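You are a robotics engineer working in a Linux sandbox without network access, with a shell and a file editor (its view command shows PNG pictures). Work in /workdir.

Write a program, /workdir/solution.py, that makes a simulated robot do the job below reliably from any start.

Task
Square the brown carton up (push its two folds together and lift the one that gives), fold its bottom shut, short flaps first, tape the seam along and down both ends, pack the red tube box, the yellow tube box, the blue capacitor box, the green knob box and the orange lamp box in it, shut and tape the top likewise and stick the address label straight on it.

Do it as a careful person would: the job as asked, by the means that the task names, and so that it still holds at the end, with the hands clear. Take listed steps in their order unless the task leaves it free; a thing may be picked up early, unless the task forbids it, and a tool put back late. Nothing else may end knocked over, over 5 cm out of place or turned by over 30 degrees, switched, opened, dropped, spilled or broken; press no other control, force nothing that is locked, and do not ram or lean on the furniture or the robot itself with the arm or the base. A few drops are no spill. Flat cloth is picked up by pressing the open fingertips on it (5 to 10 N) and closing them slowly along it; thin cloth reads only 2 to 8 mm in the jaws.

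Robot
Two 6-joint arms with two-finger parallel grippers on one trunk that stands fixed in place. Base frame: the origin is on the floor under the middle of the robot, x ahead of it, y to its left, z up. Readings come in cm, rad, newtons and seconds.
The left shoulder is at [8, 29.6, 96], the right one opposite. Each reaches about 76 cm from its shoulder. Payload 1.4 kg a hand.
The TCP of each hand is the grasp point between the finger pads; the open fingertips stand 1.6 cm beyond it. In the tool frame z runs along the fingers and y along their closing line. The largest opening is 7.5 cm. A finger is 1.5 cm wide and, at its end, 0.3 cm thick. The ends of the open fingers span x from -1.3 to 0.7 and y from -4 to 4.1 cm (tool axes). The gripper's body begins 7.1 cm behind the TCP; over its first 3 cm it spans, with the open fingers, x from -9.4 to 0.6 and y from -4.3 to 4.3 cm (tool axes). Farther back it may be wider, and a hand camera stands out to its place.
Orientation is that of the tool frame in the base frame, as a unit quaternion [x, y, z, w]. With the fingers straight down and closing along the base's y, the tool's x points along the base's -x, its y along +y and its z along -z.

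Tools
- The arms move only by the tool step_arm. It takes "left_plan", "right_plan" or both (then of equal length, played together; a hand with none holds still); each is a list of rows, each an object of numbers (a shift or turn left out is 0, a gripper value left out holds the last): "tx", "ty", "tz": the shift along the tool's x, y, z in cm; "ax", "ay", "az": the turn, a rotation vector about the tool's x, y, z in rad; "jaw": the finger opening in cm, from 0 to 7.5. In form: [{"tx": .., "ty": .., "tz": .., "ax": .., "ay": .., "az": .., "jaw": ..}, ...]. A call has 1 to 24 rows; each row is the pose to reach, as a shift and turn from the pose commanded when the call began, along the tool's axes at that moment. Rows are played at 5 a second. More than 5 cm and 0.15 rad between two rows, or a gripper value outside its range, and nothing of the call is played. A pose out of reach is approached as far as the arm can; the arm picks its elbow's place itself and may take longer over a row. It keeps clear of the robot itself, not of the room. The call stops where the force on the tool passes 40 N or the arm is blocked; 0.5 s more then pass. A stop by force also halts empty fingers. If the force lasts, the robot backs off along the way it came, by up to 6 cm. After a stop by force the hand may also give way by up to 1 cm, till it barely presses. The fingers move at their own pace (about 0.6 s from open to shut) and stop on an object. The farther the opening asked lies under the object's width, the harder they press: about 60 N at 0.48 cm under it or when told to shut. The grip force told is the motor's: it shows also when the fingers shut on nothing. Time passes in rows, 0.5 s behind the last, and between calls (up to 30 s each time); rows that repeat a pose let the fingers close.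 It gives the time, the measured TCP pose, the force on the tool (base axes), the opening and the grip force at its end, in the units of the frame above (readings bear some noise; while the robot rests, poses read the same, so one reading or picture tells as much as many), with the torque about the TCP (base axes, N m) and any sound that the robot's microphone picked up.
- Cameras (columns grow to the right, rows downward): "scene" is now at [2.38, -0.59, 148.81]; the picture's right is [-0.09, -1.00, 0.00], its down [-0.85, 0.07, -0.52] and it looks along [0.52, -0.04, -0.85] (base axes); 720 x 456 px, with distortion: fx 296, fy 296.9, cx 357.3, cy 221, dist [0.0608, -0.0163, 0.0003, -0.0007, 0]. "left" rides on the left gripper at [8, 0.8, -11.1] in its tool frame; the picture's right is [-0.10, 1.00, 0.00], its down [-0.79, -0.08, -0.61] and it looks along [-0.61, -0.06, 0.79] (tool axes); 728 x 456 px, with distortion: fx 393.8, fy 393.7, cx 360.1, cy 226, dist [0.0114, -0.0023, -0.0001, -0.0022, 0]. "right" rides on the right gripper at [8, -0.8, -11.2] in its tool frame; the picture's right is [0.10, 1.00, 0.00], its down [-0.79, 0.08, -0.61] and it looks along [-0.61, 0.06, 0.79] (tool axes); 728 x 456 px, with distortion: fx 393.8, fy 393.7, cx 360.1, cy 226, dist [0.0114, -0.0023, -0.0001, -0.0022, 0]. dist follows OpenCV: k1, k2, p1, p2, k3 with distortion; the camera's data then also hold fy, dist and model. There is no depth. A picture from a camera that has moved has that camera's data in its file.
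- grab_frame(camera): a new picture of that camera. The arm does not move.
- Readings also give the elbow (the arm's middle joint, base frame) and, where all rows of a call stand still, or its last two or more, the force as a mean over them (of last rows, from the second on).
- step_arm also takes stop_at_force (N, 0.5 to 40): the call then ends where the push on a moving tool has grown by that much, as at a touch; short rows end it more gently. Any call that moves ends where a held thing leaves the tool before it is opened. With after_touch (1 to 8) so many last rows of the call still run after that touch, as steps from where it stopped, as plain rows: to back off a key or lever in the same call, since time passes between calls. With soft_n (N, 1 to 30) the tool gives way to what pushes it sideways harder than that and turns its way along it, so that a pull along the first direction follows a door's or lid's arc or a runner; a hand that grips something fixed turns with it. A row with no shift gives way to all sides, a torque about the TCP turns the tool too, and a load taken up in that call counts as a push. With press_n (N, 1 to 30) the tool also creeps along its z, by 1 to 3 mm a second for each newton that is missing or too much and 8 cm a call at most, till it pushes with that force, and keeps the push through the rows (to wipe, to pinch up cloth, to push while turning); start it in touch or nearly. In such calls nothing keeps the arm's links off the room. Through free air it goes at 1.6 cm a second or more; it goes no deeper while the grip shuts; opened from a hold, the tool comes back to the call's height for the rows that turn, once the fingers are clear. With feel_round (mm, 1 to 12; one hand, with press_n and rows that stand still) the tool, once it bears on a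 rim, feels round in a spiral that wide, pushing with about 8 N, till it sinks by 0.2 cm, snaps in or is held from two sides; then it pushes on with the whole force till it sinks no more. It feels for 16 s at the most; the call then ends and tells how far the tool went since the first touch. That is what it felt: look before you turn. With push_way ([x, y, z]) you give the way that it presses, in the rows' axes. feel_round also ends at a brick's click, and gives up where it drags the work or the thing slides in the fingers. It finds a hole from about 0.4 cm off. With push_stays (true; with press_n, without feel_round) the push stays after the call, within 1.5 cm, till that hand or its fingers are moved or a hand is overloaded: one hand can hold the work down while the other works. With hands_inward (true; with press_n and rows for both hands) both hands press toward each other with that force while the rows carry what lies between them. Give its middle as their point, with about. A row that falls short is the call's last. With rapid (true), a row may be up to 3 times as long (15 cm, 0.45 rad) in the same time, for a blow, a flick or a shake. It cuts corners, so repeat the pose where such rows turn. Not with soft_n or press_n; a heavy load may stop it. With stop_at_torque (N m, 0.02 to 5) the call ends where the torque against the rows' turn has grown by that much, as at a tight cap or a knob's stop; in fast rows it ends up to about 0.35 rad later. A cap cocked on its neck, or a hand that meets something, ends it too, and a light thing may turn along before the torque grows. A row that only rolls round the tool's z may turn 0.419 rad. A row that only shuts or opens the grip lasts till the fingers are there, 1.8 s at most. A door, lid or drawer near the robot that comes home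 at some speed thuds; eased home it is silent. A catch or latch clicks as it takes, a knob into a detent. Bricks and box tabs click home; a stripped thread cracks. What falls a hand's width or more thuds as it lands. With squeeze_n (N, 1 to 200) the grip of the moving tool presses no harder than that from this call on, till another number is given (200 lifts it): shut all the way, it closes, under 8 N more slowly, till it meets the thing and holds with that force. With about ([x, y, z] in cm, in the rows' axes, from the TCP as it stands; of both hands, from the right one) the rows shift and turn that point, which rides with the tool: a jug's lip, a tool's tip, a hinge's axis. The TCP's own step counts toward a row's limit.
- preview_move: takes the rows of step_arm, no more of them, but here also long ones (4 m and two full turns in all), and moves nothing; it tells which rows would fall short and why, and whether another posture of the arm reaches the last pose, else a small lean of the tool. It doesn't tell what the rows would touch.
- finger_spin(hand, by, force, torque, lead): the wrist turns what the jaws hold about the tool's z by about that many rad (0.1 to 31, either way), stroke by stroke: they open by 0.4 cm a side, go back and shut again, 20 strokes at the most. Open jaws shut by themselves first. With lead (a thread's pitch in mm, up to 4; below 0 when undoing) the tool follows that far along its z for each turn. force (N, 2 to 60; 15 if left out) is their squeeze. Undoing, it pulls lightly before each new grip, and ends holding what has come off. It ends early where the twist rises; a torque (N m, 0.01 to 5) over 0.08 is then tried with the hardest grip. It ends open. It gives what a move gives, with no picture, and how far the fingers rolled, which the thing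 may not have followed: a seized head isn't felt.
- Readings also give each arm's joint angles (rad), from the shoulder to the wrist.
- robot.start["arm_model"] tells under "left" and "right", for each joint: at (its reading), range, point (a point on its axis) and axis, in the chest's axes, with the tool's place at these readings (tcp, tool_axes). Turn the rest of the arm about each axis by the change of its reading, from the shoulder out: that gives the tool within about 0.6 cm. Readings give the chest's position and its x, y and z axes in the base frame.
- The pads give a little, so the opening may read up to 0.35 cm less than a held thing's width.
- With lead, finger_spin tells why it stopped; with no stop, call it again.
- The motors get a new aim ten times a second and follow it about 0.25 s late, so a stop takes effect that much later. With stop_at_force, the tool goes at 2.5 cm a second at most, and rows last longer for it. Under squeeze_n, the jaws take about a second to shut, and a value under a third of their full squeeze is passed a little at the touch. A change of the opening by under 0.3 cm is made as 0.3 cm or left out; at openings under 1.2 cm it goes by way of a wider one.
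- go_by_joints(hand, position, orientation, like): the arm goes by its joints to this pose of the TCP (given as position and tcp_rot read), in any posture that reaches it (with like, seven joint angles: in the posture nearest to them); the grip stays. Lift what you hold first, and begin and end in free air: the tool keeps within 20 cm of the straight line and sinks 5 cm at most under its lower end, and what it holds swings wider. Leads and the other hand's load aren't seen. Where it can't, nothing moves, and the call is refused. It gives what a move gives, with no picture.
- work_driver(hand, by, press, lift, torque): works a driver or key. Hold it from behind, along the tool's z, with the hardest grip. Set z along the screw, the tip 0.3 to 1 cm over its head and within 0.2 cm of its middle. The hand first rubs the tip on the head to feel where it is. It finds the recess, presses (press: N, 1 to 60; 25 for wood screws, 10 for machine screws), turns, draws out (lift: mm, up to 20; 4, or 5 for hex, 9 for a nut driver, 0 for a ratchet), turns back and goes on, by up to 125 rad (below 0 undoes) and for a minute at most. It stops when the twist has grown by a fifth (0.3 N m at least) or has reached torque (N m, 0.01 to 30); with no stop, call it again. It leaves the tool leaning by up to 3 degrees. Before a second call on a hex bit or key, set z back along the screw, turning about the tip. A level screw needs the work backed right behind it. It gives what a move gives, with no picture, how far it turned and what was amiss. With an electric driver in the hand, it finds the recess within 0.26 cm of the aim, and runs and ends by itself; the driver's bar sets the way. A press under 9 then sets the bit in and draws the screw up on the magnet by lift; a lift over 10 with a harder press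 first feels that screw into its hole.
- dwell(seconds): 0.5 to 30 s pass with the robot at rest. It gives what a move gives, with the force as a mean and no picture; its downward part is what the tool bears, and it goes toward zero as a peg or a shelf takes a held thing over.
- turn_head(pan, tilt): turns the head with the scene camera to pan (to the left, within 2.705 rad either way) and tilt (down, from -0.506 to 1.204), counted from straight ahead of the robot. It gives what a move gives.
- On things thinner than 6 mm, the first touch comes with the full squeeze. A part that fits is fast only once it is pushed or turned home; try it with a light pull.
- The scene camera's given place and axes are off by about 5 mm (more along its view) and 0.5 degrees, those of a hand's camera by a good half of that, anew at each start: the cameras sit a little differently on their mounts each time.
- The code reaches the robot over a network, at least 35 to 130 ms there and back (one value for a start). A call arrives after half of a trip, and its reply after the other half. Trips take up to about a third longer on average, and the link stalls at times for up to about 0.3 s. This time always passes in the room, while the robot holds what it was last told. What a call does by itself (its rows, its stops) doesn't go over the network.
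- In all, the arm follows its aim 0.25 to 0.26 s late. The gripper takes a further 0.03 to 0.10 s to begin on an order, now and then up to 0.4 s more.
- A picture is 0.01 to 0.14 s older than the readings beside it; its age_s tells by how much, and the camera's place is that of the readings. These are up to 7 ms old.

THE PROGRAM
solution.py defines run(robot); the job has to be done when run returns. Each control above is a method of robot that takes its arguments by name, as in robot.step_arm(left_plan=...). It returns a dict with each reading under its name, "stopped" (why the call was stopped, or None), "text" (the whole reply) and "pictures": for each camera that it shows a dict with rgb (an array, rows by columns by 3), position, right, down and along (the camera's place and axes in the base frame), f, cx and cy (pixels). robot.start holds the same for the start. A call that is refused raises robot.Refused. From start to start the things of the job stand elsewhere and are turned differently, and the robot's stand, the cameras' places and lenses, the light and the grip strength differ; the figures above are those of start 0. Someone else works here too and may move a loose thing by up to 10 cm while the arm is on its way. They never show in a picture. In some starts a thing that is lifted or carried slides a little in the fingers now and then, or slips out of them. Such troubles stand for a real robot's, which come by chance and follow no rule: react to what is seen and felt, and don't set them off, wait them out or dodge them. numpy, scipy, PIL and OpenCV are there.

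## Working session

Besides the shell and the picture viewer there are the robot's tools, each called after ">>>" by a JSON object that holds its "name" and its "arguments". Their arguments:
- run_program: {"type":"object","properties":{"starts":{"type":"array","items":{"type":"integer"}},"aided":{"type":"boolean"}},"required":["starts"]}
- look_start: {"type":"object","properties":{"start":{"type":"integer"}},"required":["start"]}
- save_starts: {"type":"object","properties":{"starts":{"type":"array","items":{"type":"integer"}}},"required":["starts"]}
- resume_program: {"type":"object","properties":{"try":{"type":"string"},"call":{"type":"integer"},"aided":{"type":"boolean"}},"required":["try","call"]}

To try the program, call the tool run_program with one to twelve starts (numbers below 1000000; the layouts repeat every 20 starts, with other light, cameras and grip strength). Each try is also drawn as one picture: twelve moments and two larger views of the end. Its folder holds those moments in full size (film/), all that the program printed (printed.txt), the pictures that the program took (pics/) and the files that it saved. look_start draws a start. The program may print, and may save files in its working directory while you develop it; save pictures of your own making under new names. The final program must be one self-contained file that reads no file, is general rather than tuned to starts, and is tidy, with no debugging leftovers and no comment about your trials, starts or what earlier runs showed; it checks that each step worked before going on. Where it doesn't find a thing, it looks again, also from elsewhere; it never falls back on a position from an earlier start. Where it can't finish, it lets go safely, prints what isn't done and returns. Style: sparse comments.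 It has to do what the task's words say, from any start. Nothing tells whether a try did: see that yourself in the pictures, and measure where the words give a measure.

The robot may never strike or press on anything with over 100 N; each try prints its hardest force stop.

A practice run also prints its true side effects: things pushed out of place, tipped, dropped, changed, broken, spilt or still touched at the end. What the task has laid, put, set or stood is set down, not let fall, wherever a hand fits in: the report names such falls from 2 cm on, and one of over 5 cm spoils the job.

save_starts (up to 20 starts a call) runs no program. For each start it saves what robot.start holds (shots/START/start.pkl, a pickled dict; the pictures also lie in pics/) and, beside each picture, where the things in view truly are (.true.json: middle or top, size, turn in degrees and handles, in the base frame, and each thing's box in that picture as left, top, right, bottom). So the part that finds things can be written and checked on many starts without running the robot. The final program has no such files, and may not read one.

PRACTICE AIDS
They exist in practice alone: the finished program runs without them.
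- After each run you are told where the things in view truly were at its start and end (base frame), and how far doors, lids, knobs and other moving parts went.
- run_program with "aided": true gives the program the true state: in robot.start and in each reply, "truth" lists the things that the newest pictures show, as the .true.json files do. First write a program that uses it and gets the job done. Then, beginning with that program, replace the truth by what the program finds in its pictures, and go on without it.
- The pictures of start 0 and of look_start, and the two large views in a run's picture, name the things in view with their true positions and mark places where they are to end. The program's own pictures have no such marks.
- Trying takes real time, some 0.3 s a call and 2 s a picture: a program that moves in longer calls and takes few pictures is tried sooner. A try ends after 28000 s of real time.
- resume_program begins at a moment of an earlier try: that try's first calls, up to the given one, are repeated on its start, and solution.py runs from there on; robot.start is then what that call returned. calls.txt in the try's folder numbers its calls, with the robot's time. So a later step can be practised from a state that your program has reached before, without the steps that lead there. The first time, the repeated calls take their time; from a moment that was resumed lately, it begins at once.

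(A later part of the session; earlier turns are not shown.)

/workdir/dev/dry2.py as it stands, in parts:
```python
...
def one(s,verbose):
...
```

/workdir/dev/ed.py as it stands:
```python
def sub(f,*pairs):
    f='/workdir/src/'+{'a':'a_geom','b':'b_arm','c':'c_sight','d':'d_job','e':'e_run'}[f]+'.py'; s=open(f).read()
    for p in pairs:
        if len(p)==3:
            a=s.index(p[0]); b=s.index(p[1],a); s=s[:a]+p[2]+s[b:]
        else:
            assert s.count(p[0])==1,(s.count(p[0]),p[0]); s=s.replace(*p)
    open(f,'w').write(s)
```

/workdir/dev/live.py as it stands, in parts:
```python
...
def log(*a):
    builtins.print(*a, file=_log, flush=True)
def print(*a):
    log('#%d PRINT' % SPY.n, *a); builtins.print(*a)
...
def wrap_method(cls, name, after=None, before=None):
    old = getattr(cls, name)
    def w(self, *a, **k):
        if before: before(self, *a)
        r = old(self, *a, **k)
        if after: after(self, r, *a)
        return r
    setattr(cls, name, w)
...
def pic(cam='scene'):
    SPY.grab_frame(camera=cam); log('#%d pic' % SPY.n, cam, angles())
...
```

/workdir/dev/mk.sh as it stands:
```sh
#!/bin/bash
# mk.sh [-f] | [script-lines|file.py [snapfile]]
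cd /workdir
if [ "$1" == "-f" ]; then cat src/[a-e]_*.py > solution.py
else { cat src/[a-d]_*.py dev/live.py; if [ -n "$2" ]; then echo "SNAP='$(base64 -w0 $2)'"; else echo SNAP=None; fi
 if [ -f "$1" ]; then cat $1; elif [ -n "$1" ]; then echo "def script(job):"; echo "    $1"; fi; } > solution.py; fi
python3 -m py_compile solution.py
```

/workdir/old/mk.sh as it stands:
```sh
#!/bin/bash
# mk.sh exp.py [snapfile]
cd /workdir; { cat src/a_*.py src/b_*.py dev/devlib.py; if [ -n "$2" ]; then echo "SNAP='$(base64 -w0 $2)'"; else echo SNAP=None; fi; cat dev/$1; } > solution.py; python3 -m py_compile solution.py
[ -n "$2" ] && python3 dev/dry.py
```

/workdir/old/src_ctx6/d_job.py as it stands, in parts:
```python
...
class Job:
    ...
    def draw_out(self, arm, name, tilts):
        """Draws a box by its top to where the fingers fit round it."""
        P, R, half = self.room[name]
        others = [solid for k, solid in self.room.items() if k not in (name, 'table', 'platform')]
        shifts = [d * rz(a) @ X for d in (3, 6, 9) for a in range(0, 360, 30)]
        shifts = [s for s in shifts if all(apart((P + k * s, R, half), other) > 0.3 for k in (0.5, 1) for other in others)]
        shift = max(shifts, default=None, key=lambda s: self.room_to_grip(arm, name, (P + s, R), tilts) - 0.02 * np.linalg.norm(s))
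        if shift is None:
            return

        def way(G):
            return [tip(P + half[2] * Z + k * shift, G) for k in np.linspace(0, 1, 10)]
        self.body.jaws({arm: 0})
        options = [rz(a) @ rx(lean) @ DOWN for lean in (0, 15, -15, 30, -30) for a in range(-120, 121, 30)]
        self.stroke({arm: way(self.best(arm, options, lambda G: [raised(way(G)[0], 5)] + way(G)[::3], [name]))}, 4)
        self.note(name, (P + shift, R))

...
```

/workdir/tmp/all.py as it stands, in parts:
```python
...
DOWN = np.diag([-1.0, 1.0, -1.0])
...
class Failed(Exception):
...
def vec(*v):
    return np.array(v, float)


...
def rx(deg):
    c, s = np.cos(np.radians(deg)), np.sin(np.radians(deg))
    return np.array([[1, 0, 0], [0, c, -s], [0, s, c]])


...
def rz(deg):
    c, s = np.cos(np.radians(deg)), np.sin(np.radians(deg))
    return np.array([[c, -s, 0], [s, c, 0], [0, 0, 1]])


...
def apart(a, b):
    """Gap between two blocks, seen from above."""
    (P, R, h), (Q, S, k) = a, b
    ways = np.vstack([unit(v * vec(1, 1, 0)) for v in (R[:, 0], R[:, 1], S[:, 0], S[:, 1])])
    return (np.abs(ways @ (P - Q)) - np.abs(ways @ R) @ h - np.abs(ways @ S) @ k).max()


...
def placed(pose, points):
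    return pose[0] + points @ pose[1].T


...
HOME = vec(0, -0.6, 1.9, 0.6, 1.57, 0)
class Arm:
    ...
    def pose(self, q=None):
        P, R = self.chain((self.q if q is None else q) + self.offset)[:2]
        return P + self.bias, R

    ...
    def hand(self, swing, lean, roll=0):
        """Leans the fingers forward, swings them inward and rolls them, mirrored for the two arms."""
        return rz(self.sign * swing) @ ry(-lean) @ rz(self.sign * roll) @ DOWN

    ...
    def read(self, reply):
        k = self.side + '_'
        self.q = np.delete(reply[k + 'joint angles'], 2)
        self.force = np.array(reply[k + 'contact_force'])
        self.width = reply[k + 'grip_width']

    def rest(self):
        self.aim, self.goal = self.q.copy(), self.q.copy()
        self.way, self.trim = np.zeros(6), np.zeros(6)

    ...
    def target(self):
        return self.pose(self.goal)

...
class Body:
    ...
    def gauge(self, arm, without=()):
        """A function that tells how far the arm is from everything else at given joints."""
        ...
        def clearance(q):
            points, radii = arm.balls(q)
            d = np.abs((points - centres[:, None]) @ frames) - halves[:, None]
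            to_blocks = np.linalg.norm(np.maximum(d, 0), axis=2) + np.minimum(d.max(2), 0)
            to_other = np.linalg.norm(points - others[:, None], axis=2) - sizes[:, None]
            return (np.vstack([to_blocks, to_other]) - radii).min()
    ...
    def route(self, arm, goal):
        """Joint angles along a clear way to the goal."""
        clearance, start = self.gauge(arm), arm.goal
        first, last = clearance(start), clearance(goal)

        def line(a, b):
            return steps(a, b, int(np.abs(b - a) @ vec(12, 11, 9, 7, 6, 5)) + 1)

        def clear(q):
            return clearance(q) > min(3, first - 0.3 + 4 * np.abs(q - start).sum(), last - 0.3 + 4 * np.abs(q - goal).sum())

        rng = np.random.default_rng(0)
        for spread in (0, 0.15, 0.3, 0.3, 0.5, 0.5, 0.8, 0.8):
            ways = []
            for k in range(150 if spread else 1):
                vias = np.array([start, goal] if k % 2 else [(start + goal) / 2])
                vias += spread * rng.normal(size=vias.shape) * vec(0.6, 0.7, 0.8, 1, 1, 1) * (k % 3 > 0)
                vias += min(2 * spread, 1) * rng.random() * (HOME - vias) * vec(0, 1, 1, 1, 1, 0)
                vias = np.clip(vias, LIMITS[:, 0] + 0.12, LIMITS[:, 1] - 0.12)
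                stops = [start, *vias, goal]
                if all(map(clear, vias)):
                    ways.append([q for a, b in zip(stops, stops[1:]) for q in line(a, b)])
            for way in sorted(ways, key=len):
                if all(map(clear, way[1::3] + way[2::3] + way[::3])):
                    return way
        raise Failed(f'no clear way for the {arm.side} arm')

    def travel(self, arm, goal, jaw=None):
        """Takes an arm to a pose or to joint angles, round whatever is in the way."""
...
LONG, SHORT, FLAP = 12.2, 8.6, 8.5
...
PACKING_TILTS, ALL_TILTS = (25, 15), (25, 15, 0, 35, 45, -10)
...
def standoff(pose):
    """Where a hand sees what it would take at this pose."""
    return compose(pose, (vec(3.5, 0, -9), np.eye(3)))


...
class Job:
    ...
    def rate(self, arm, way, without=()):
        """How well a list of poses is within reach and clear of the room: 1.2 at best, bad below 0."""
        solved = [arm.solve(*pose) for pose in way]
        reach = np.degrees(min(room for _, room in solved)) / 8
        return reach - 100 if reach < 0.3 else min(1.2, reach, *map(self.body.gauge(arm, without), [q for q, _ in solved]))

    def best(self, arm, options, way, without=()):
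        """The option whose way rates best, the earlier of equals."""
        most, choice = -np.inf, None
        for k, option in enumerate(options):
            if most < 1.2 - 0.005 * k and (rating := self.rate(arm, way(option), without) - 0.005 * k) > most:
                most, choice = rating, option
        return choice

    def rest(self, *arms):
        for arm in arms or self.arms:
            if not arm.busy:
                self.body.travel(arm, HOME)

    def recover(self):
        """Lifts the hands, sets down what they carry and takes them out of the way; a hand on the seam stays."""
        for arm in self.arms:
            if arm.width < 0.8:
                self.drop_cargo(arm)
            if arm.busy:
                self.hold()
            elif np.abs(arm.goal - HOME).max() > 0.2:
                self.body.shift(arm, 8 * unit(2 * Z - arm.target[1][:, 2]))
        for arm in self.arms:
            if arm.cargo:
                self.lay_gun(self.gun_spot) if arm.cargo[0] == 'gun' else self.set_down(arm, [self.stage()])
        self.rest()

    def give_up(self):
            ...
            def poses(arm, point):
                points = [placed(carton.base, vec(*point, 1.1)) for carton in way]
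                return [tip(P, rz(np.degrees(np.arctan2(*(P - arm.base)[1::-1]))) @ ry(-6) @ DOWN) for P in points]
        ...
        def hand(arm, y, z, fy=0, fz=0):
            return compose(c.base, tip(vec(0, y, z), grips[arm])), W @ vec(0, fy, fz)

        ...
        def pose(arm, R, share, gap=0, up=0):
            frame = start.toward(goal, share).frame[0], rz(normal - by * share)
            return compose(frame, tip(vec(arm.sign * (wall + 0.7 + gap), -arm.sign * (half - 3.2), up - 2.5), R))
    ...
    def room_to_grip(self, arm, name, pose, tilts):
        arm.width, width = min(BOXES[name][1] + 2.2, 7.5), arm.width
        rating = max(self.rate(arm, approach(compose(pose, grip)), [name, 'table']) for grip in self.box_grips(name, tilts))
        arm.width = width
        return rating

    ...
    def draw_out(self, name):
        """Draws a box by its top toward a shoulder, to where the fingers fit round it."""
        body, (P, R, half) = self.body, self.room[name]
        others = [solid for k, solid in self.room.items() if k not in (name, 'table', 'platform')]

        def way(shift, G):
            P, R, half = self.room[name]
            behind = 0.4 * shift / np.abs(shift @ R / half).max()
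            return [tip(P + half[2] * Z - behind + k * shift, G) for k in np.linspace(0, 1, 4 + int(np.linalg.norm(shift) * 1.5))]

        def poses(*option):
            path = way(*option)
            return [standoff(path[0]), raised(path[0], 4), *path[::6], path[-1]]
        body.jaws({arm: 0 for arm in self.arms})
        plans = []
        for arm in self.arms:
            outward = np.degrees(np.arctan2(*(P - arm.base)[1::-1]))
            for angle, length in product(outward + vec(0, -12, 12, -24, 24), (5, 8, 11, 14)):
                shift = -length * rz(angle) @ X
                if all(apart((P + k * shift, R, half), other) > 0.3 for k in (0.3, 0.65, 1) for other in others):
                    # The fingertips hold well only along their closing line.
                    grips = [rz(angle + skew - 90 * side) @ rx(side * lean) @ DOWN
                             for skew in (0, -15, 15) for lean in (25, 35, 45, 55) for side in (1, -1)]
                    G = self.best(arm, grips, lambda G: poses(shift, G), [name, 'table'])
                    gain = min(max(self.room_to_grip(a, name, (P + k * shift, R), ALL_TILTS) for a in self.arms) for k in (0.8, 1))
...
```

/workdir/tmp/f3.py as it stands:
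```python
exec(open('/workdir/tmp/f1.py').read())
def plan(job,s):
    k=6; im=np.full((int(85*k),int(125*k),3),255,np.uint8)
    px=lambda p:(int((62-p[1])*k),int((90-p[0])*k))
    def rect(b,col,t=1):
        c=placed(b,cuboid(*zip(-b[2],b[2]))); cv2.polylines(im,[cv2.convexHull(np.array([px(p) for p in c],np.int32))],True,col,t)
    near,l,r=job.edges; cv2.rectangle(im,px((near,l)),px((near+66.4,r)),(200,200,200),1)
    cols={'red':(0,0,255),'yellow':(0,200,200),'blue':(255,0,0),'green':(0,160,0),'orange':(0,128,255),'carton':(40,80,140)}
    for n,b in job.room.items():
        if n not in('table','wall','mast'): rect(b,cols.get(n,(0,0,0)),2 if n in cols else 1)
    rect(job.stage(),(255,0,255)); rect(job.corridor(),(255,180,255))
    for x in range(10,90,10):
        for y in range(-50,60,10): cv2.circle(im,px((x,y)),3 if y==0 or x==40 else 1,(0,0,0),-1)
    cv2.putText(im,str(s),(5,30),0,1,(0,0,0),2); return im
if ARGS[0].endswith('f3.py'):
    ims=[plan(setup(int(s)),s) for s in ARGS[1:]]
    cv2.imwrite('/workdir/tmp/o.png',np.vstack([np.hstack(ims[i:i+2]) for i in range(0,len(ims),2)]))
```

View /workdir/tmp/o.png

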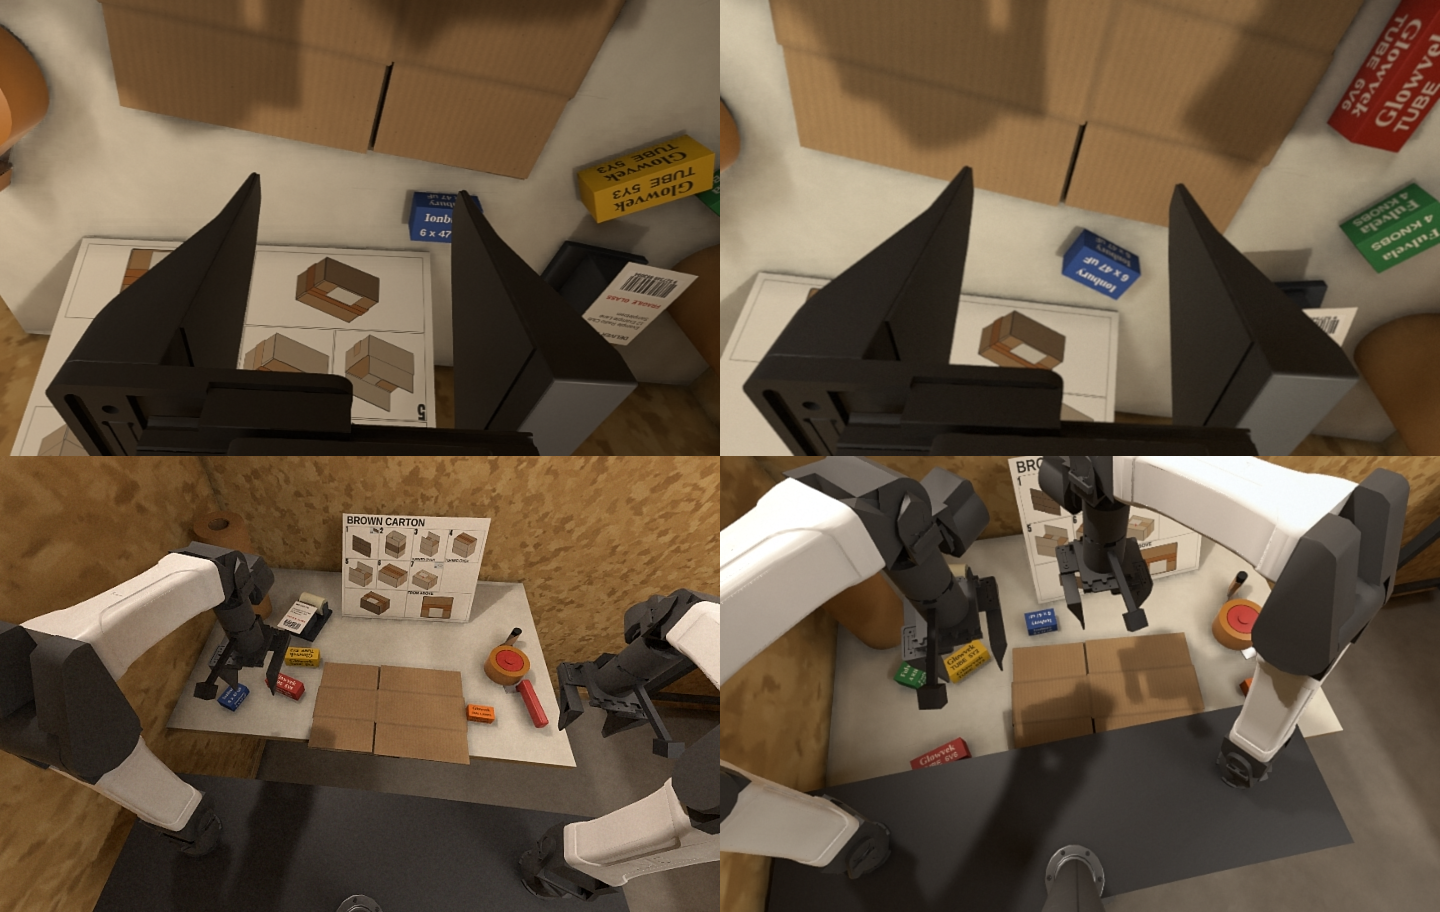

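```bash
cd /workdir; cat > tmp/e.py <<'E'
exec(open('dev/ed.py').read())
sub('d',('''        """Draws a box by its top toward a shoulder, to where the fingers fit round it."""''','''        """Draws a box by its top to where the fingers fit round it."""'''),
("""        plans = []
        for arm in self.arms:
            outward""","""        self.rest()
        body.travel(arm, standoff(way(shift, G)[0]))""","""        shifts = [length * rz(angle) @ X for angle in range(0, 360, 12) for length in (5, 8, 11, 14)]
        shifts = [s for s in shifts if all(apart((P + k * s, R, half), other) > 0.3 for k in (0.3, 0.65, 1) for other in others)]
        shifts.sort(key=lambda s: 0.03 * np.linalg.norm(s) - min(
            max(self.room_to_grip(arm, name, (P + k * s, R), ALL_TILTS[:4]) for arm in self.arms) for k in (0.8, 1)))
        for shift, arm in product(shifts, sorted(self.arms, key=lambda a: a.sign * P[1])):
            # Leaning fingertips hold well only along their closing line.
            angle = np.degrees(np.arctan2(shift[1], shift[0]))
            grips = [rz(angle + skew + 90 * side) @ rx(side * lean) @ DOWN
                     for skew in (0, -15, 15) for lean in (25, 35, 45, 55, -25) for side in (1, -1)]
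            grips += [arm.hand(swing, lean) for lean in (0, -10, 10) for swing in (0, 30, -30, 60, -60)]
            G = self.best(arm, grips, lambda G: poses(shift, G), [name, 'table'])
            if self.rate(arm, poses(shift, G), [name, 'table']) > 0:
                break
        else:
            raise Failed(f'the {name} box is out of reach')
"""))
E
python3 tmp/e.py; cat > tmp/f4.py <<'E'
exec(open('/workdir/tmp/f3.py').read())
old=Body.route
def route(self,arm,goal):
    try: return old(self,arm,goal)
    except Failed:
        print('start',arm.goal.round(2).tolist(),arm.target[0],'goal',goal.round(2).tolist(),arm.pose(goal)[0])
        for q in np.linspace(arm.goal,goal,12):
            print({k:round(float(d),1) for k in self.room if (d:=self.gauge(arm,[j for j in self.room if j!=k])(q))<4})
        raise
Body.route=route
one(int(ARGS[1]),False)
E
python3 tmp/f4.py 5 & python3 dev/dry2.py 8 0 17 18; wait
```

```text
start [0.0, -0.6, 1.9, 0.6, 1.57, 0.0] [ 36.4  30.  118.2] goal [-0.27, 0.68, 2.15, 0.19, 0.17, 0.63] [38.6 21.4 87. ]
{}
{}
{}
{}
{}
{}
{}
{}
{'wall': 3.7, 'carton': 3.9}
{'wall': 2.7, 'carton': 3.6}
{'wall': 1.9, 'carton': 3.5}
{'wall': 1.2, 'carton': 3.7}
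== 5 bench [41.  0.] gun(48,-50,55) ora(30,-56,0) yel(30,38,90) gre(30,26,90) red(56,28,0) blu(56,38,0) sq 39.0 rows 1046 7s ERR turn_bottom_up:1204 | <lambda>:82 | tumble:1192 | travel:401 | route:4 | route:392 Failed('no clear way for the left arm')
== 8 bench [36. -1.] gun(46,-52,55) gre(25,39,90) yel(38,39,45) blu(26,30,90) DRAW red(26,17,-74) red(34,24,-90) ora(22,-56,0) sq 33.5 rows 1244 10s ERR turn_bottom_up:1204 | <lambda>:82 | tumble:1192 | travel:401 | route:392 Failed('no clear way for the left arm')
    park_gu/lay_gun:1530 r card -0.9; park_gu/lay_gun:1532 r card -1.0; set_dow/release:1295 l green -0.1
== 0 bench [41.  0.] gun(48,-50,55) yel(49,44,0) ora(34,-50,-90) gre(34,44,90) red(60,39,45) DRAW blu(62,11,17) blu(56,27,0) sq 39.0 gun(57,-42,10) rows 6927 16s 
    turn_ro/spin:1154 r platform -1.0
== 17 bench [41.  0.] gun(56,-43,55) ora(34,-54,-90) yel(56,38,90) red(34,38,90) DRAW blu(60,1,-144) blu(36,-45,45) gre(56,26,-90) sq 39.0 rows 1307 8s ERR turn_bottom_up:1204 | <lambda>:82 | tumble:1192 | travel:401 | route:392 Failed('no clear way for the left arm')
    put_asi/pick:1279 l table -0.6
== 18 bench [41.  0.] gun(48,-50,55) ora(34,-50,-90) yel(52,44,0) gre(34,44,90) red(60,36,0) DRAW blu(56,6,-88) blu(58,27,0) sq 39.0 gun(57,-42,10) rows 6858 16s 
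    put_asi/pick:1277 l wall -0.3
```

```bash
cd /workdir; cat > tmp/e.py <<'E'
exec(open('dev/ed.py').read())
sub('b',("""        def clear(q):
""","""            ways = []""","""        def clear(q):
            return clearance(q) > min(3, first - 0.3 + slope * np.abs(q - start).sum(), last - 0.3 + slope * np.abs(q - goal).sum())

        rng = np.random.default_rng(0)
        for spread, slope in ((0, 3), (0.15, 3), (0.3, 3), (0, 1.5), (0.15, 1.5), (0.3, 1.5), (0.5, 1.5), (0.5, 0.7), (0.8, 0.7)):
"""),("min(2 * spread, 1) * rng.random() * (HOME - vias) * vec(0, 1, 1, 1, 1, 0)","min(2 * spread, 1) * rng.random() ** 2 * (HOME - vias) * vec(0, 1, 1, 1, 1, 0)"))
E
python3 tmp/e.py; python3 dev/dry2.py 0 1 2 3 4 5 6 7 8 9 > tmp/d1.txt & python3 dev/dry2.py 10 11 12 13 14 15 16 17 18 19 > tmp/d2.txt; wait; cat tmp/d1.txt tmp/d2.txt | cut -c1-330
```

```text
== 0 bench [41.  0.] gun(48,-50,55) yel(49,44,0) ora(34,-50,-90) gre(34,44,90) red(60,39,45) DRAW blu(62,11,17) blu(56,27,0) sq 39.0 gun(57,-42,10) rows 6918 16s 
    turn_ro/spin:1154 r platform -1.0
== 1 bench [41.  0.] gun(48,-50,55) yel(25,38,90) gre(31,27,45) blu(32,39,90) red(43,39,0) sq 39.0 gun(47,-47,10) rows 6701 15s 
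    set_dow/release:1295 l yellow -0.3; pick/reach_for:977 l wall -0.0; pack_bo/pick:1279 r platform -0.0
== 2 bench [41.  0.] gun(56,-43,55) gre(56,38,90) yel(60,28,0) blu(62,20,0) red(34,38,90) sq 39.0 gun(57,-47,10) rows 6669 14s 
    set_dow/release:1295 l table -3.0
== 3 bench [41.  0.] gun(56,-43,55) gre(34,48,90) blu(43,48,90) ora(36,-46,0) red(54,48,0) sq 39.0 gun(57,-37,10) rows 6687 14s 
    pack_bo/pick:1279 l table -0.6
== 4 bench [41.  0.] gun(48,-50,55) red(25,42,90) gre(31,32,90) blu(34,44,90) yel(31,21,0) sq 39.0 gun(47,-42,10) rows 6646 16s 
    stand_u/tumble:1195 l yellow -0.3; stand_u/tumble:1196 l yellow -0.3
== 5 bench [41.  0.] gun(48,-50,55) ora(30,-56,0) yel(30,38,90) gre(30,26,90) red(56,28,0) blu(56,38,0) sq 39.0 gun(52,-47,10) rows 6772 15s 
== 6 bench [41.  0.] gun(56,-43,55) yel(30,45,90) ora(28,-45,-90) blu(38,48,90) red(48,46,90) sq 39.0 gun(52,-37,10) rows 6781 14s 
== 7 bench [41. -1.] gun(48,-50,55) gre(30,36,90) ora(30,-56,0) yel(31,26,45) red(56,33,45) blu(40,39,0) sq 39.0 gun(52,-47,10) rows 6677 16s 
== 8 bench [36. -1.] gun(46,-52,55) gre(25,39,90) yel(38,39,45) blu(26,30,90) DRAW red(26,17,-74) red(34,24,-90) ora(22,-56,0) sq 33.5 gun(37,-47,10) rows 6825 20s 
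    park_gu/lay_gun:1530 r card -0.9; park_gu/lay_gun:1532 r card -1.0; put_asi/set_down:1331 l wall -0.2; set_dow/release:1295 l wall -0.0; set_dow/release:1295 l green -0.1; turn_bo/tumble:1193 l red -2.0; turn_bo/tumble:1195 l red -1.3; seal/shut:1460 l paper 0 -0.3; strip/take_gun:1507 r card -0.9; strip/lay_gun:1530 r card 
== 9 bench [41.  0.] gun(48,-50,55) ora(34,-50,-90) red(48,44,0) gre(34,44,90) yel(61,44,0) blu(58,34,0) sq 39.0 gun(57,-42,10) rows 6611 15s 
== 10 bench [41.  0.] gun(48,-50,55) ora(34,-50,-90) yel(49,44,0) red(61,44,0) sq 39.0 gun(57,-42,10) rows 6521 13s 
    turn_ro/spin:1154 r platform -1.0
== 11 bench [41.  0.] gun(56,-43,55) yel(34,46,90) ora(36,-46,0) blu(43,48,90) red(54,48,0) sq 39.0 gun(57,-37,10) rows 6710 14s 
    pack_bo/pick:1279 l table -0.6
== 12 bench [41.  0.] gun(56,-43,55) ora(30,-56,0) gre(30,38,90) yel(55,24,90) red(30,24,-90) blu(56,38,0) sq 39.0 gun(52,-47,10) rows 6839 16s 
    put_asi/set_down:1332 l label -0.1
== 13 bench [41.  0.] gun(48,-50,55) yel(49,44,0) gre(25,32,90) red(34,27,90) sq 39.0 gun(47,-42,10) rows 6547 13s 
    stand_u/tumble:1195 l red -0.3; stand_u/tumble:1196 l red -0.3
== 14 bench [41.  0.] gun(48,-50,55) ora(30,-56,0) gre(30,38,90) yel(31,27,45) red(54,28,90) DRAW blu(50,14,89) blu(55,39,0) sq 39.0 gun(52,-47,10) rows 6916 17s 
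    set_dow/release:1295 l wall -0.2
== 15 bench [37. -5.] gun(46,-52,55) ora(22,-56,0) gre(25,38,90) red(37,38,0) blu(31,-52,0) yel(25,26,90) sq 33.5 gun(42,-47,10) rows 6712 16s 
    IK l turn_bo/tumble:1195 -8 q6; IK l turn_bo/tumble:1196 -8 q6; IK l stand_u/tumble:1195 -5 q6; IK r stand_u/tumble:1192 -2 q4; IK l stand_u/tumble:1193 -5 q6; IK l stand_u/tumble:1196 -3 q4
== 16 bench [41.  0.] gun(56,-43,55) yel(37,46,0) blu(48,44,-90) ora(24,-45,-90) red(25,30,90) gre(26,42,-90) sq 39.0 gun(47,-37,10) rows 6846 15s 
    pick/reach_for:988 l label -0.6; pick/reach_for:977 r platform -0.7
== 17 bench [41.  0.] gun(56,-43,55) ora(34,-54,-90) yel(56,38,90) red(34,38,90) DRAW blu(60,1,-144) blu(36,-45,45) gre(56,26,-90) sq 39.0 gun(57,-47,10) rows 7138 15s 
    put_asi/pick:1279 l table -0.6
== 18 bench [41.  0.] gun(48,-50,55) ora(34,-50,-90) yel(52,44,0) gre(34,44,90) red(60,36,0) DRAW blu(56,6,-88) blu(58,27,0) sq 39.0 gun(57,-42,10) rows 6844 15s 
    put_asi/pick:1277 l wall -0.3
== 19 bench [41.  0.] gun(56,-43,55) gre(34,48,90) ora(36,-46,0) yel(43,46,90) red(54,48,0) blu(56,39,90) sq 39.0 gun(57,-37,10) rows 6828 15s 
```

```bash
cd /workdir; cat > dev/x3.py <<'E'
def end_pic(job, r, *a):
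    c = job.carton; R = rz(c.yaw) @ job.right.hand(90 - c.yaw * 0.5, 35)
    try:
        job.body.travel(job.right, (placed(c.frame, vec(0, -LONG, -2.5)) - 12 * R[:, 2], R)); pic('right'); job.rest()
    except Failed as e: log('no end pic', e)
wrap_method(Job, 'strip', end_pic)
E
dev/mk.sh dev/x3.py
```

```text
(no output)
```

>>> {"name": "run_program", "arguments": {"starts": [3,11,0,8,15,18], "aided": true}}

```text
start 3: the program ran to its end; ended at 423 s after 192 calls; force stops 0; side effects: none; picture: runs/068_start3/film.png
truly, at the start (base frame, cm): brown carton middle [41.1, 4.6, 74.2], turned -90.0 degrees; red tube box middle [44.5, 25.8, 76.0], turned 160.0 degrees; brown carton inside top [36.6, 4.6, 82.8], turned -90.0 degrees; yellow tube box middle [54.7, 22.9, 76.0], turned 2.0 degrees; blue capacitor box middle [40.0, 39.2, 75.5], turned -111.0 degrees; green knob box middle [54.8, 40.3, 75.6], turned 112.0 degrees; orange lamp box middle [41.2, -28.0, 75.5], turned 177.0 degrees; address label middle [65.6, 25.6, 81.5], turned -108.0 degrees; brown carton left bottom flap middle [32.1, 8.1, 74.9], turned to 0.0 degrees (shut 90.0, open 0.0); brown carton left wall middle [41.1, 8.1, 74.9], turned to 2.0 degrees (shut 90.0, open 0.0); brown carton front bottom flap middle [31.7, 4.6, 74.2], turned to 0.0 degrees (shut 90.0, open 0.0); brown carton right bottom flap middle [31.9, -15.9, 74.5], turned to -0.0 degrees (shut 90.0, open 0.0); red tape gun middle [53.4, -38.3, 76.9], turned 10.0 degrees; brown carton right wall middle [40.9, -16.0, 74.5], turned to 2.0 degrees (shut 90.0, open 0.0); brown carton back bottom flap middle [31.6, -12.4, 75.2], turned to 0.0 degrees (shut 90.0, open 0.0); brown carton left top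 flap middle [50.1, 8.0, 74.9], turned to 0.0 degrees (shut 90.0, open 0.0)
truly, at the end (base frame, cm): brown carton middle [38.7, 24.8, 74.2], turned -94.0 degrees; red tube box middle [52.2, 46.3, 76.0], turned -180.0 degrees; brown carton inside top [34.3, 25.2, 82.8], turned -94.0 degrees; yellow tube box middle [54.8, 22.9, 76.0], turned 2.0 degrees; blue capacitor box middle [43.3, 48.0, 75.5], turned -2.0 degrees; green knob box middle [34.3, 47.7, 75.6], turned -179.0 degrees; orange lamp box middle [35.3, -46.5, 75.5], turned 90.0 degrees; address label middle [65.6, 25.6, 81.5], turned -108.0 degrees; brown carton left wall middle [39.1, 29.9, 79.2], turned to 33.6 degrees (shut 90.0, open 0.0); brown carton back wall middle [37.7, 10.7, 84.0], turned to 146.4 degrees (shut 90.0, open 0.0); brown carton left bottom flap middle [30.2, 30.5, 79.2], turned to 0.0 degrees (shut 90.0, open 0.0); brown carton back bottom flap middle [28.3, 11.4, 84.0], turned to 0.0 degrees (shut 90.0, open 0.0); brown carton left top flap middle [48.1, 29.2, 79.2], turned to -0.0 degrees (shut 90.0, open 0.0); brown carton back top flap middle [47.0, 10.0, 84.0], turned to 0.0 degrees (shut 90.0, open 0.0); brown carton front bottom flap middle [29.4, 25.5, 74.2], turned to 0.3 degrees (shut 90.0, open 0.0)
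truly, parts that move: brown carton left bottom flap turns from 90 (shut) to 0 (open) degrees: 0 at the start, 0 to 0 on the way, 0 at the end; brown carton left wall turns from 90 (shut) to 0 (open) degrees: 2 at the start, 2 to 89.3 on the way, 33.6 at the end; brown carton front bottom flap turns from 90 (shut) to 0 (open) degrees: 0 at the start, 0 to 0.3 on the way, 0.3 at the end; brown carton right bottom flap turns from 90 (shut) to 0 (open) degrees: -0 at the start, -0 to -0 on the way, -0 at the end; brown carton right wall turns from 90 (shut) to 0 (open) degrees: 2 at the start, 2 to 89.3 on the way, 33.6 at the end; brown carton back bottom flap turns from 90 (shut) to 0 (open) degrees: 0 at the start, 0 to 0 on the way, 0 at the end; brown carton left top flap turns from 90 (shut) to 0 (open) degrees: 0 at the start, 0 to 0 on the way, -0 at the end; brown carton back wall turns from 90 (shut) to 0 (open) degrees: 178 at the start, 90.7 to 178 on the way, 146.4 at the end
Trying again: the carton is still flat
Trying again: the carton is not flat as it should be
Stopped: the carton is not flat as it should be

start 11: the program ran to its end; ended at 686 s after 294 calls; force stops 0; side effects: none; picture: runs/068_start11/film.png
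truly, at the start (base frame, cm): brown carton middle [44.1, 3.9, 74.2], turned -89.0 degrees; red tube box middle [44.9, 25.3, 76.0], turned -99.0 degrees; brown carton inside top [39.6, 3.8, 82.8], turned -89.0 degrees; yellow tube box middle [37.7, 38.9, 76.0], turned -160.0 degrees; blue capacitor box middle [48.9, 35.4, 75.5], turned -172.0 degrees; green knob box middle [60.5, 25.9, 75.6], turned -89.0 degrees; orange lamp box middle [44.5, -36.5, 75.5], turned 166.0 degrees; address label middle [69.2, 28.0, 81.5], turned -92.0 degrees; brown carton front bottom flap middle [34.7, 3.6, 74.2], turned to 0.0 degrees (shut 90.0, open 0.0); brown carton back bottom flap middle [35.1, -13.3, 75.2], turned to 0.0 degrees (shut 90.0, open 0.0); brown carton left bottom flap middle [35.0, 7.2, 74.9], turned to 0.0 degrees (shut 90.0, open 0.0); brown carton left wall middle [44.0, 7.4, 74.9], turned to 2.0 degrees (shut 90.0, open 0.0); brown carton back wall middle [44.5, -13.1, 75.2], turned to 178.0 degrees (shut 90.0, open 0.0); brown carton left top flap middle [53.0, 7.6, 74.9], turned to 0.0 degrees (shut 90.0, open 0.0); brown carton front top flap middle [53.5, 4.1, 74.2], turned to 0.0 degrees (shut 90.0, open 0.0); brown carton back top flap middle [53.9, -12.9, 75.2], turned to 0.0 degrees (shut 90.0, open 0.0)
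truly, at the end (base frame, cm): brown carton middle [39.1, 9.0, 74.2], turned -83.0 degrees; red tube box middle [53.7, 47.5, 76.0], turned -89.0 degrees; brown carton inside top [34.7, 8.5, 82.8], turned -83.0 degrees; yellow tube box middle [34.5, 45.4, 76.0], turned 180.0 degrees; blue capacitor box middle [43.5, 47.4, 75.5], turned -178.0 degrees; green knob box middle [60.5, 25.9, 75.6], turned -89.0 degrees; orange lamp box middle [34.0, -46.7, 75.5], turned 91.0 degrees; address label middle [69.2, 28.0, 81.5], turned -92.0 degrees; brown carton back bottom flap middle [31.7, -7.6, 81.2], turned to 0.0 degrees (shut 90.0, open 0.0); brown carton back wall middle [41.0, -6.5, 81.2], turned to 157.1 degrees (shut 90.0, open 0.0); brown carton right bottom flap middle [32.6, -11.8, 77.5], turned to 0.0 degrees (shut 90.0, open 0.0)
truly, parts that move: brown carton front bottom flap turns from 90 (shut) to 0 (open) degrees: 0 at the start, 0 to 0.9 on the way, 0.9 at the end; brown carton back bottom flap turns from 90 (shut) to 0 (open) degrees: 0 at the start, -0.6 to 0 on the way, 0 at the end; brown carton left bottom flap turns from 90 (shut) to 0 (open) degrees: 0 at the start, -0.8 to 0 on the way, -0.5 at the end; brown carton left wall turns from 90 (shut) to 0 (open) degrees: 2 at the start, 2 to 79.9 on the way, 22.9 at the end; brown carton back wall turns from 90 (shut) to 0 (open) degrees: 178 at the start, 100.1 to 178 on the way, 157.1 at the end; brown carton left top flap turns from 90 (shut) to 0 (open) degrees: 0 at the start, -0.7 to 0 on the way, -0.4 at the end; brown carton front top flap turns from 90 (shut) to 0 (open) degrees: 0 at the start, 0 to 0.7 on the way, 0.7 at the end; brown carton back top flap turns from 90 (shut) to 0 (open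) degrees: 0 at the start, -0.6 to 0.4 on the way, 0.4 at the end
Trying again: the carton is still flat
Trying again: the carton is still flat
Stopped: the carton is not lying as it should be

start 0: the program ran to its end; ended at 846 s after 381 calls; force stops 0; side effects: none; picture: runs/068_start0/film.png
truly, at the start (base frame, cm): brown carton middle [46.7, -2.5, 74.2], turned -66.0 degrees; red tube box middle [38.9, 17.9, 76.0], turned -174.0 degrees; brown carton inside top [42.7, -4.2, 82.8], turned -66.0 degrees; yellow tube box middle [38.3, 37.1, 76.0], turned 0.0 degrees; blue capacitor box middle [66.4, 3.7, 75.5], turned -73.0 degrees; green knob box middle [52.2, 28.8, 75.6], turned -81.0 degrees; orange lamp box middle [32.9, -35.0, 75.5], turned -4.0 degrees; address label middle [66.3, 22.7, 81.5], turned -113.0 degrees; brown carton left wall middle [45.3, 0.8, 74.9], turned to 2.0 degrees (shut 90.0, open 0.0); brown carton left bottom flap middle [37.1, -2.9, 74.9], turned to 0.0 degrees (shut 90.0, open 0.0); brown carton left top flap middle [53.6, 4.4, 74.9], turned to 0.0 degrees (shut 90.0, open 0.0); red tape gun middle [53.4, -43.3, 76.9], turned 10.0 degrees; brown carton right bottom flap middle [46.7, -24.8, 74.5], turned to -0.0 degrees (shut 90.0, open 0.0); brown carton back bottom flap middle [45.0, -21.8, 75.2], turned to 0.0 degrees (shut 90.0, open 0.0); brown carton front bottom flap middle [38.1, -6.2, 74.2], turned to 0.0 degrees (shut 90.0, open 0.0); brown carton front top flap middle [55.3, 1.3, 74.2], turned to 0.0 degrees (shut 90.0, open 0.0)
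truly, at the end (base frame, cm): brown carton middle [39.1, 2.6, 74.2], turned -91.0 degrees; red tube box middle [36.5, 41.6, 76.0], turned -92.0 degrees; yellow tube box middle [59.1, 41.7, 76.0], turned -91.0 degrees; blue capacitor box middle [47.0, 41.8, 75.5], turned -90.0 degrees; green knob box middle [57.7, 31.8, 75.6], turned -135.0 degrees; orange lamp box middle [34.0, -47.6, 75.5], turned -1.0 degrees; address label middle [66.3, 22.7, 81.5], turned -113.0 degrees; brown carton back wall middle [38.9, -8.3, 87.6], turned to 130.0 degrees (shut 90.0, open 0.0); brown carton back bottom flap middle [29.5, -8.1, 87.6], turned to -0.5 degrees (shut 90.0, open 0.0); brown carton back top flap middle [48.3, -8.5, 87.6], turned to -0.6 degrees (shut 90.0, open 0.0); brown carton right bottom flap middle [29.8, -14.8, 80.8], turned to 0.4 degrees (shut 90.0, open 0.0); brown carton left bottom flap middle [30.3, 9.5, 81.0], turned to -0.6 degrees (shut 90.0, open 0.0); brown carton left wall middle [39.3, 9.3, 81.0], turned to 50.0 degrees (shut 90.0, open 0.0)
truly, parts that move: brown carton left wall turns from 90 (shut) to 0 (open) degrees: 2 at the start, 2 to 135 on the way, 50 at the end; brown carton left bottom flap turns from 90 (shut) to 0 (open) degrees: 0 at the start, -0.6 to 0 on the way, -0.6 at the end; brown carton left top flap turns from 90 (shut) to 0 (open) degrees: 0 at the start, -1 to 0 on the way, -0.7 at the end; brown carton right bottom flap turns from 90 (shut) to 0 (open) degrees: -0 at the start, -0 to 0.4 on the way, 0.4 at the end; brown carton back bottom flap turns from 90 (shut) to 0 (open) degrees: 0 at the start, -0.5 to 0.1 on the way, -0.5 at the end; brown carton front bottom flap turns from 90 (shut) to 0 (open) degrees: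 0 at the start, 0 to 0.6 on the way, 0.6 at the end; brown carton front top flap turns from 90 (shut) to 0 (open) degrees: 0 at the start, 0 to 1 on the way, 0.8 at the end; brown carton back wall turns from 90 (shut) to 0 (open) degrees: 178 at the start, 45 to 178 on the way, 130 at the end
Trying again: the carton is still flat
Trying again: the carton is still flat
Stopped: the carton is not lying as it should be

start 8: the program ran to its end; ended at 513 s after 238 calls; force stops 0; side effects: none; picture: runs/068_start8/film.png
truly, at the start (base frame, cm): brown carton middle [27.7, -4.7, 74.2], turned -96.0 degrees; red tube box middle [19.4, 22.0, 76.0], turned -164.0 degrees; brown carton inside top [23.3, -4.2, 82.8], turned -96.0 degrees; yellow tube box middle [40.4, 16.0, 76.0], turned -150.0 degrees; blue capacitor box middle [47.4, -2.1, 75.5], turned 1.0 degrees; green knob box middle [40.2, 27.1, 75.6], turned -119.0 degrees; orange lamp box middle [22.1, -46.2, 75.5], turned -176.0 degrees; address label middle [52.5, 18.1, 81.5], turned -98.0 degrees; brown carton back wall middle [25.9, -21.6, 75.2], turned to 178.0 degrees (shut 90.0, open 0.0); brown carton back top flap middle [35.3, -22.6, 75.2], turned to 0.0 degrees (shut 90.0, open 0.0); brown carton front top flap middle [37.0, -5.7, 74.2], turned to 0.0 degrees (shut 90.0, open 0.0); brown carton left wall middle [28.1, -1.2, 74.9], turned to 2.0 degrees (shut 90.0, open 0.0); brown carton left top flap middle [37.0, -2.1, 74.9], turned to 0.0 degrees (shut 90.0, open 0.0); brown carton left bottom flap middle [19.1, -0.3, 74.9], turned to 0.0 degrees (shut 90.0, open 0.0); brown carton back bottom flap middle [16.6, -20.6, 75.2], turned to 0.0 degrees (shut 90.0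, open 0.0); brown carton front bottom flap middle [18.4, -3.7, 74.2], turned to 0.0 degrees (shut 90.0, open 0.0)
truly, at the end (base frame, cm): brown carton middle [36.0, 14.5, 79.0], turned -95.0 degrees; red tube box middle [35.3, 26.7, 76.0], turned -6.0 degrees; brown carton inside top [29.7, 14.3, 86.4], turned -95.0 degrees; yellow tube box middle [37.9, 36.6, 76.0], turned -45.0 degrees; blue capacitor box middle [28.2, 24.1, 75.5], turned 4.0 degrees; green knob box middle [25.7, 36.8, 75.6], turned 3.0 degrees; orange lamp box middle [22.9, -57.0, 75.5], turned -90.0 degrees; address label middle [52.5, 18.1, 81.5], turned -98.0 degrees; roll of packing paper middle [54.0, 33.8, 89.0], turned -90.0 degrees; brown carton left top flap middle [44.9, 17.0, 82.1], turned to -1.3 degrees (shut 90.0, open 0.0); brown carton left wall middle [36.2, 17.9, 80.0], turned to 2.0 degrees (shut 90.0, open 0.0); brown carton front top flap middle [45.1, 13.5, 81.2], turned to 1.7 degrees (shut 90.0, open 0.0); brown carton left bottom flap middle [27.5, 18.9, 78.0], turned to -0.6 degrees (shut 90.0, open 0.0)
truly, parts that move: brown carton back wall turns from 90 (shut) to 0 (open) degrees: 178 at the start, 177.9 to 178 on the way, 178 at the end; brown carton back top flap turns from 90 (shut) to 0 (open) degrees: 0 at the start, 0 to 0.5 on the way, 0.3 at the end; brown carton front top flap turns from 90 (shut) to 0 (open) degrees: 0 at the start, 0 to 1.7 on the way, 1.7 at the end; brown carton left wall turns from 90 (shut) to 0 (open) degrees: 2 at the start, 2 to 2.1 on the way, 2 at the end; brown carton left top flap turns from 90 (shut) to 0 (open) degrees: 0 at the start, -1.3 to 0 on the way, -1.3 at the end; brown carton left bottom flap turns from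 90 (shut) to 0 (open) degrees: 0 at the start, -0.6 to 0 on the way, -0.6 at the end; brown carton back bottom flap turns from 90 (shut) to 0 (open) degrees: 0 at the start, -1.1 to 0 on the way, -1.1 at the end; brown carton front bottom flap turns from 90 (shut) to 0 (open) degrees: 0 at the start, 0 to 1 on the way, 1 at the end
Trying again: the carton is not lying as it should be
Trying again: the carton is not lying as it should be
Stopped: the carton is not lying as it should be

start 15: the program ran to its end; ended at 490 s after 219 calls; force stops 0; side effects: none; picture: runs/068_start15/film.png
truly, at the start (base frame, cm): brown carton middle [31.9, -5.7, 74.2], turned -96.0 degrees; red tube box middle [28.7, 11.5, 76.0], turned 86.0 degrees; brown carton inside top [27.4, -5.2, 82.8], turned -96.0 degrees; yellow tube box middle [24.4, 23.5, 76.0], turned -107.0 degrees; blue capacitor box middle [51.3, -7.0, 75.5], turned 157.0 degrees; green knob box middle [41.8, 19.9, 75.6], turned -126.0 degrees; orange lamp box middle [26.5, -46.9, 75.5], turned -166.0 degrees; address label middle [53.4, 13.5, 81.5], turned -76.0 degrees; brown carton left wall middle [32.2, -2.2, 74.9], turned to 2.0 degrees (shut 90.0, open 0.0); brown carton back wall middle [30.1, -22.6, 75.2], turned to 178.0 degrees (shut 90.0, open 0.0); brown carton front top flap middle [41.2, -6.7, 74.2], turned to 0.0 degrees (shut 90.0, open 0.0); brown carton front bottom flap middle [22.5, -4.7, 74.2], turned to 0.0 degrees (shut 90.0, open 0.0); brown carton left top flap middle [41.2, -3.2, 74.9], turned to 0.0 degrees (shut 90.0, open 0.0); brown carton left bottom flap middle [23.3, -1.2, 74.9], turned to 0.0 degrees (shut 90.0, open 0.0); brown carton back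 top flap middle [39.4, -23.6, 75.2], turned to 0.0 degrees (shut 90.0, open 0.0); brown carton back bottom flap middle [20.7, -21.6, 75.2], turned to 0.0 degrees (shut 90.0, open 0.0)
truly, at the end (base frame, cm): red tube box middle [37.4, 37.5, 76.0], turned 91.0 degrees; brown carton inside top [28.0, 7.9, 82.8], turned -81.0 degrees; yellow tube box middle [25.4, 25.8, 76.0], turned 0.0 degrees; blue capacitor box middle [29.8, -51.9, 75.5], turned 0.0 degrees; green knob box middle [25.5, 37.4, 75.6], turned -1.0 degrees; orange lamp box middle [22.9, -56.6, 75.5], turned -91.0 degrees; address label middle [53.4, 13.5, 81.5], turned -76.0 degrees; roll of packing paper middle [59.0, 33.8, 89.0], turned -90.0 degrees
truly, parts that move: brown carton left wall turns from 90 (shut) to 0 (open) degrees: 2 at the start, 2 to 58.6 on the way, 11.1 at the end; brown carton back wall turns from 90 (shut) to 0 (open) degrees: 178 at the start, 121.4 to 178 on the way, 168.9 at the end; brown carton front top flap turns from 90 (shut) to 0 (open) degrees: 0 at the start, 0 to 1 on the way, 1 at the end; brown carton front bottom flap turns from 90 (shut) to 0 (open) degrees: 0 at the start, 0 to 1.4 on the way, 0.6 at the end; brown carton left top flap turns from 90 (shut) to 0 (open) degrees: 0 at the start, -1.2 to 0 on the way, -0.7 at the end; brown carton left bottom flap turns from 90 (shut) to 0 (open) degrees: 0 at the start, 0 to 0.2 on the way, 0.1 at the end; brown carton back top flap turns from 90 (shut) to 0 (open) degrees: 0 at the start, 0 to 0.8 on the way, 0.8 at the end; brown carton back bottom flap turns from 90 (shut) to 0 (open) degrees: 0 at the start, 0 to 0.2 on the way, 0.2 at the end
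Trying again: the carton is not lying as it should be
Trying again: the carton is not lying as it should be
Stopped: the carton is not lying as it should be

start 18: the program ran to its end; ended at 533 s after 241 calls; force stops 0; side effects: none; picture: runs/068_start18/film.png
truly, at the start (base frame, cm): brown carton middle [49.3, 1.7, 74.2], turned -90.0 degrees; red tube box middle [34.5, 21.2, 76.0], turned 175.0 degrees; brown carton inside top [44.8, 1.7, 82.8], turned -90.0 degrees; yellow tube box middle [45.1, 29.9, 76.0], turned 66.0 degrees; blue capacitor box middle [69.2, 3.3, 75.5], turned -178.0 degrees; green knob box middle [44.0, 21.6, 75.6], turned 80.0 degrees; orange lamp box middle [38.5, -36.7, 75.5], turned -170.0 degrees; address label middle [68.5, 20.8, 81.5], turned -90.0 degrees; brown carton back bottom flap middle [39.9, -15.3, 75.2], turned to 0.0 degrees (shut 90.0, open 0.0); brown carton front bottom flap middle [39.9, 1.7, 74.2], turned to 0.0 degrees (shut 90.0, open 0.0); brown carton left bottom flap middle [40.3, 5.2, 74.9], turned to 0.0 degrees (shut 90.0, open 0.0); brown carton back wall middle [49.3, -15.3, 75.2], turned to 178.0 degrees (shut 90.0, open 0.0); brown carton left wall middle [49.3, 5.2, 74.9], turned to 2.0 degrees (shut 90.0, open 0.0); brown carton back top flap middle [58.7, -15.3, 75.2], turned to 0.0 degrees (shut 90.0, open 0.0); brown carton left top flap middle [58.3, 5.2, 74.9], turned to 0.0 degrees (shut 90.0, open 0.0); brown carton front top flap middle [58.7, 1.7, 74.2], turned to 0.0 degrees (shut 90.0, open 0.0)
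truly, at the end (base frame, cm): brown carton middle [38.8, 29.0, 74.2], turned -93.0 degrees; red tube box middle [37.2, 43.2, 76.0], turned -93.0 degrees; brown carton inside top [34.4, 29.2, 82.8], turned -93.0 degrees; yellow tube box middle [53.9, 43.4, 76.0], turned 91.0 degrees; blue capacitor box middle [56.4, 25.3, 75.5], turned -90.0 degrees; green knob box middle [58.3, 33.9, 75.6], turned 90.0 degrees; orange lamp box middle [33.8, -50.6, 75.5], turned -90.0 degrees; address label middle [68.5, 20.8, 81.5], turned -90.0 degrees; brown carton back wall middle [38.0, 14.2, 82.8], turned to 151.1 degrees (shut 90.0, open 0.0); brown carton back bottom flap middle [28.7, 14.7, 82.8], turned to 0.0 degrees (shut 90.0, open 0.0); brown carton left wall middle [39.1, 33.7, 78.7], turned to 28.9 degrees (shut 90.0, open 0.0); brown carton left bottom flap middle [30.1, 34.1, 78.7], turned to 0.0 degrees (shut 90.0, open 0.0); brown carton back top flap middle [47.4, 13.6, 82.8], turned to 0.0 degrees (shut 90.0, open 0.0); brown carton left top flap middle [48.1, 33.2, 78.6], turned to 0.0 degrees (shut 90.0, open 0.0)
truly, parts that move: brown carton back bottom flap turns from 90 (shut) to 0 (open) degrees: 0 at the start, 0 to 0 on the way, 0 at the end; brown carton front bottom flap turns from 90 (shut) to 0 (open) degrees: 0 at the start, 0 to 0.2 on the way, 0.2 at the end; brown carton left bottom flap turns from 90 (shut) to 0 (open) degrees: 0 at the start, 0 to 0 on the way, 0 at the end; brown carton back wall turns from 90 (shut) to 0 (open) degrees: 178 at the start, 89.1 to 178 on the way, 151.1 at the end; brown carton left wall turns from 90 (shut) to 0 (open) degrees: 2 at the start, 2 to 90.9 on the way, 28.9 at the end; brown carton back top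 flap turns from 90 (shut) to 0 (open) degrees: 0 at the start, 0 to 0 on the way, 0 at the end; brown carton left top flap turns from 90 (shut) to 0 (open) degrees: 0 at the start, 0 to 0 on the way, 0 at the end; brown carton front top flap turns from 90 (shut) to 0 (open) degrees: 0 at the start, 0 to 0 on the way, 0 at the end
Trying again: stopped in row 8 (right hand): the held thing left the tool; the commanded pose is now the measured one
Trying again: the carton is still flat
Trying again: the carton is not flat as it should be
Stopped: the carton is not flat as it should be
```

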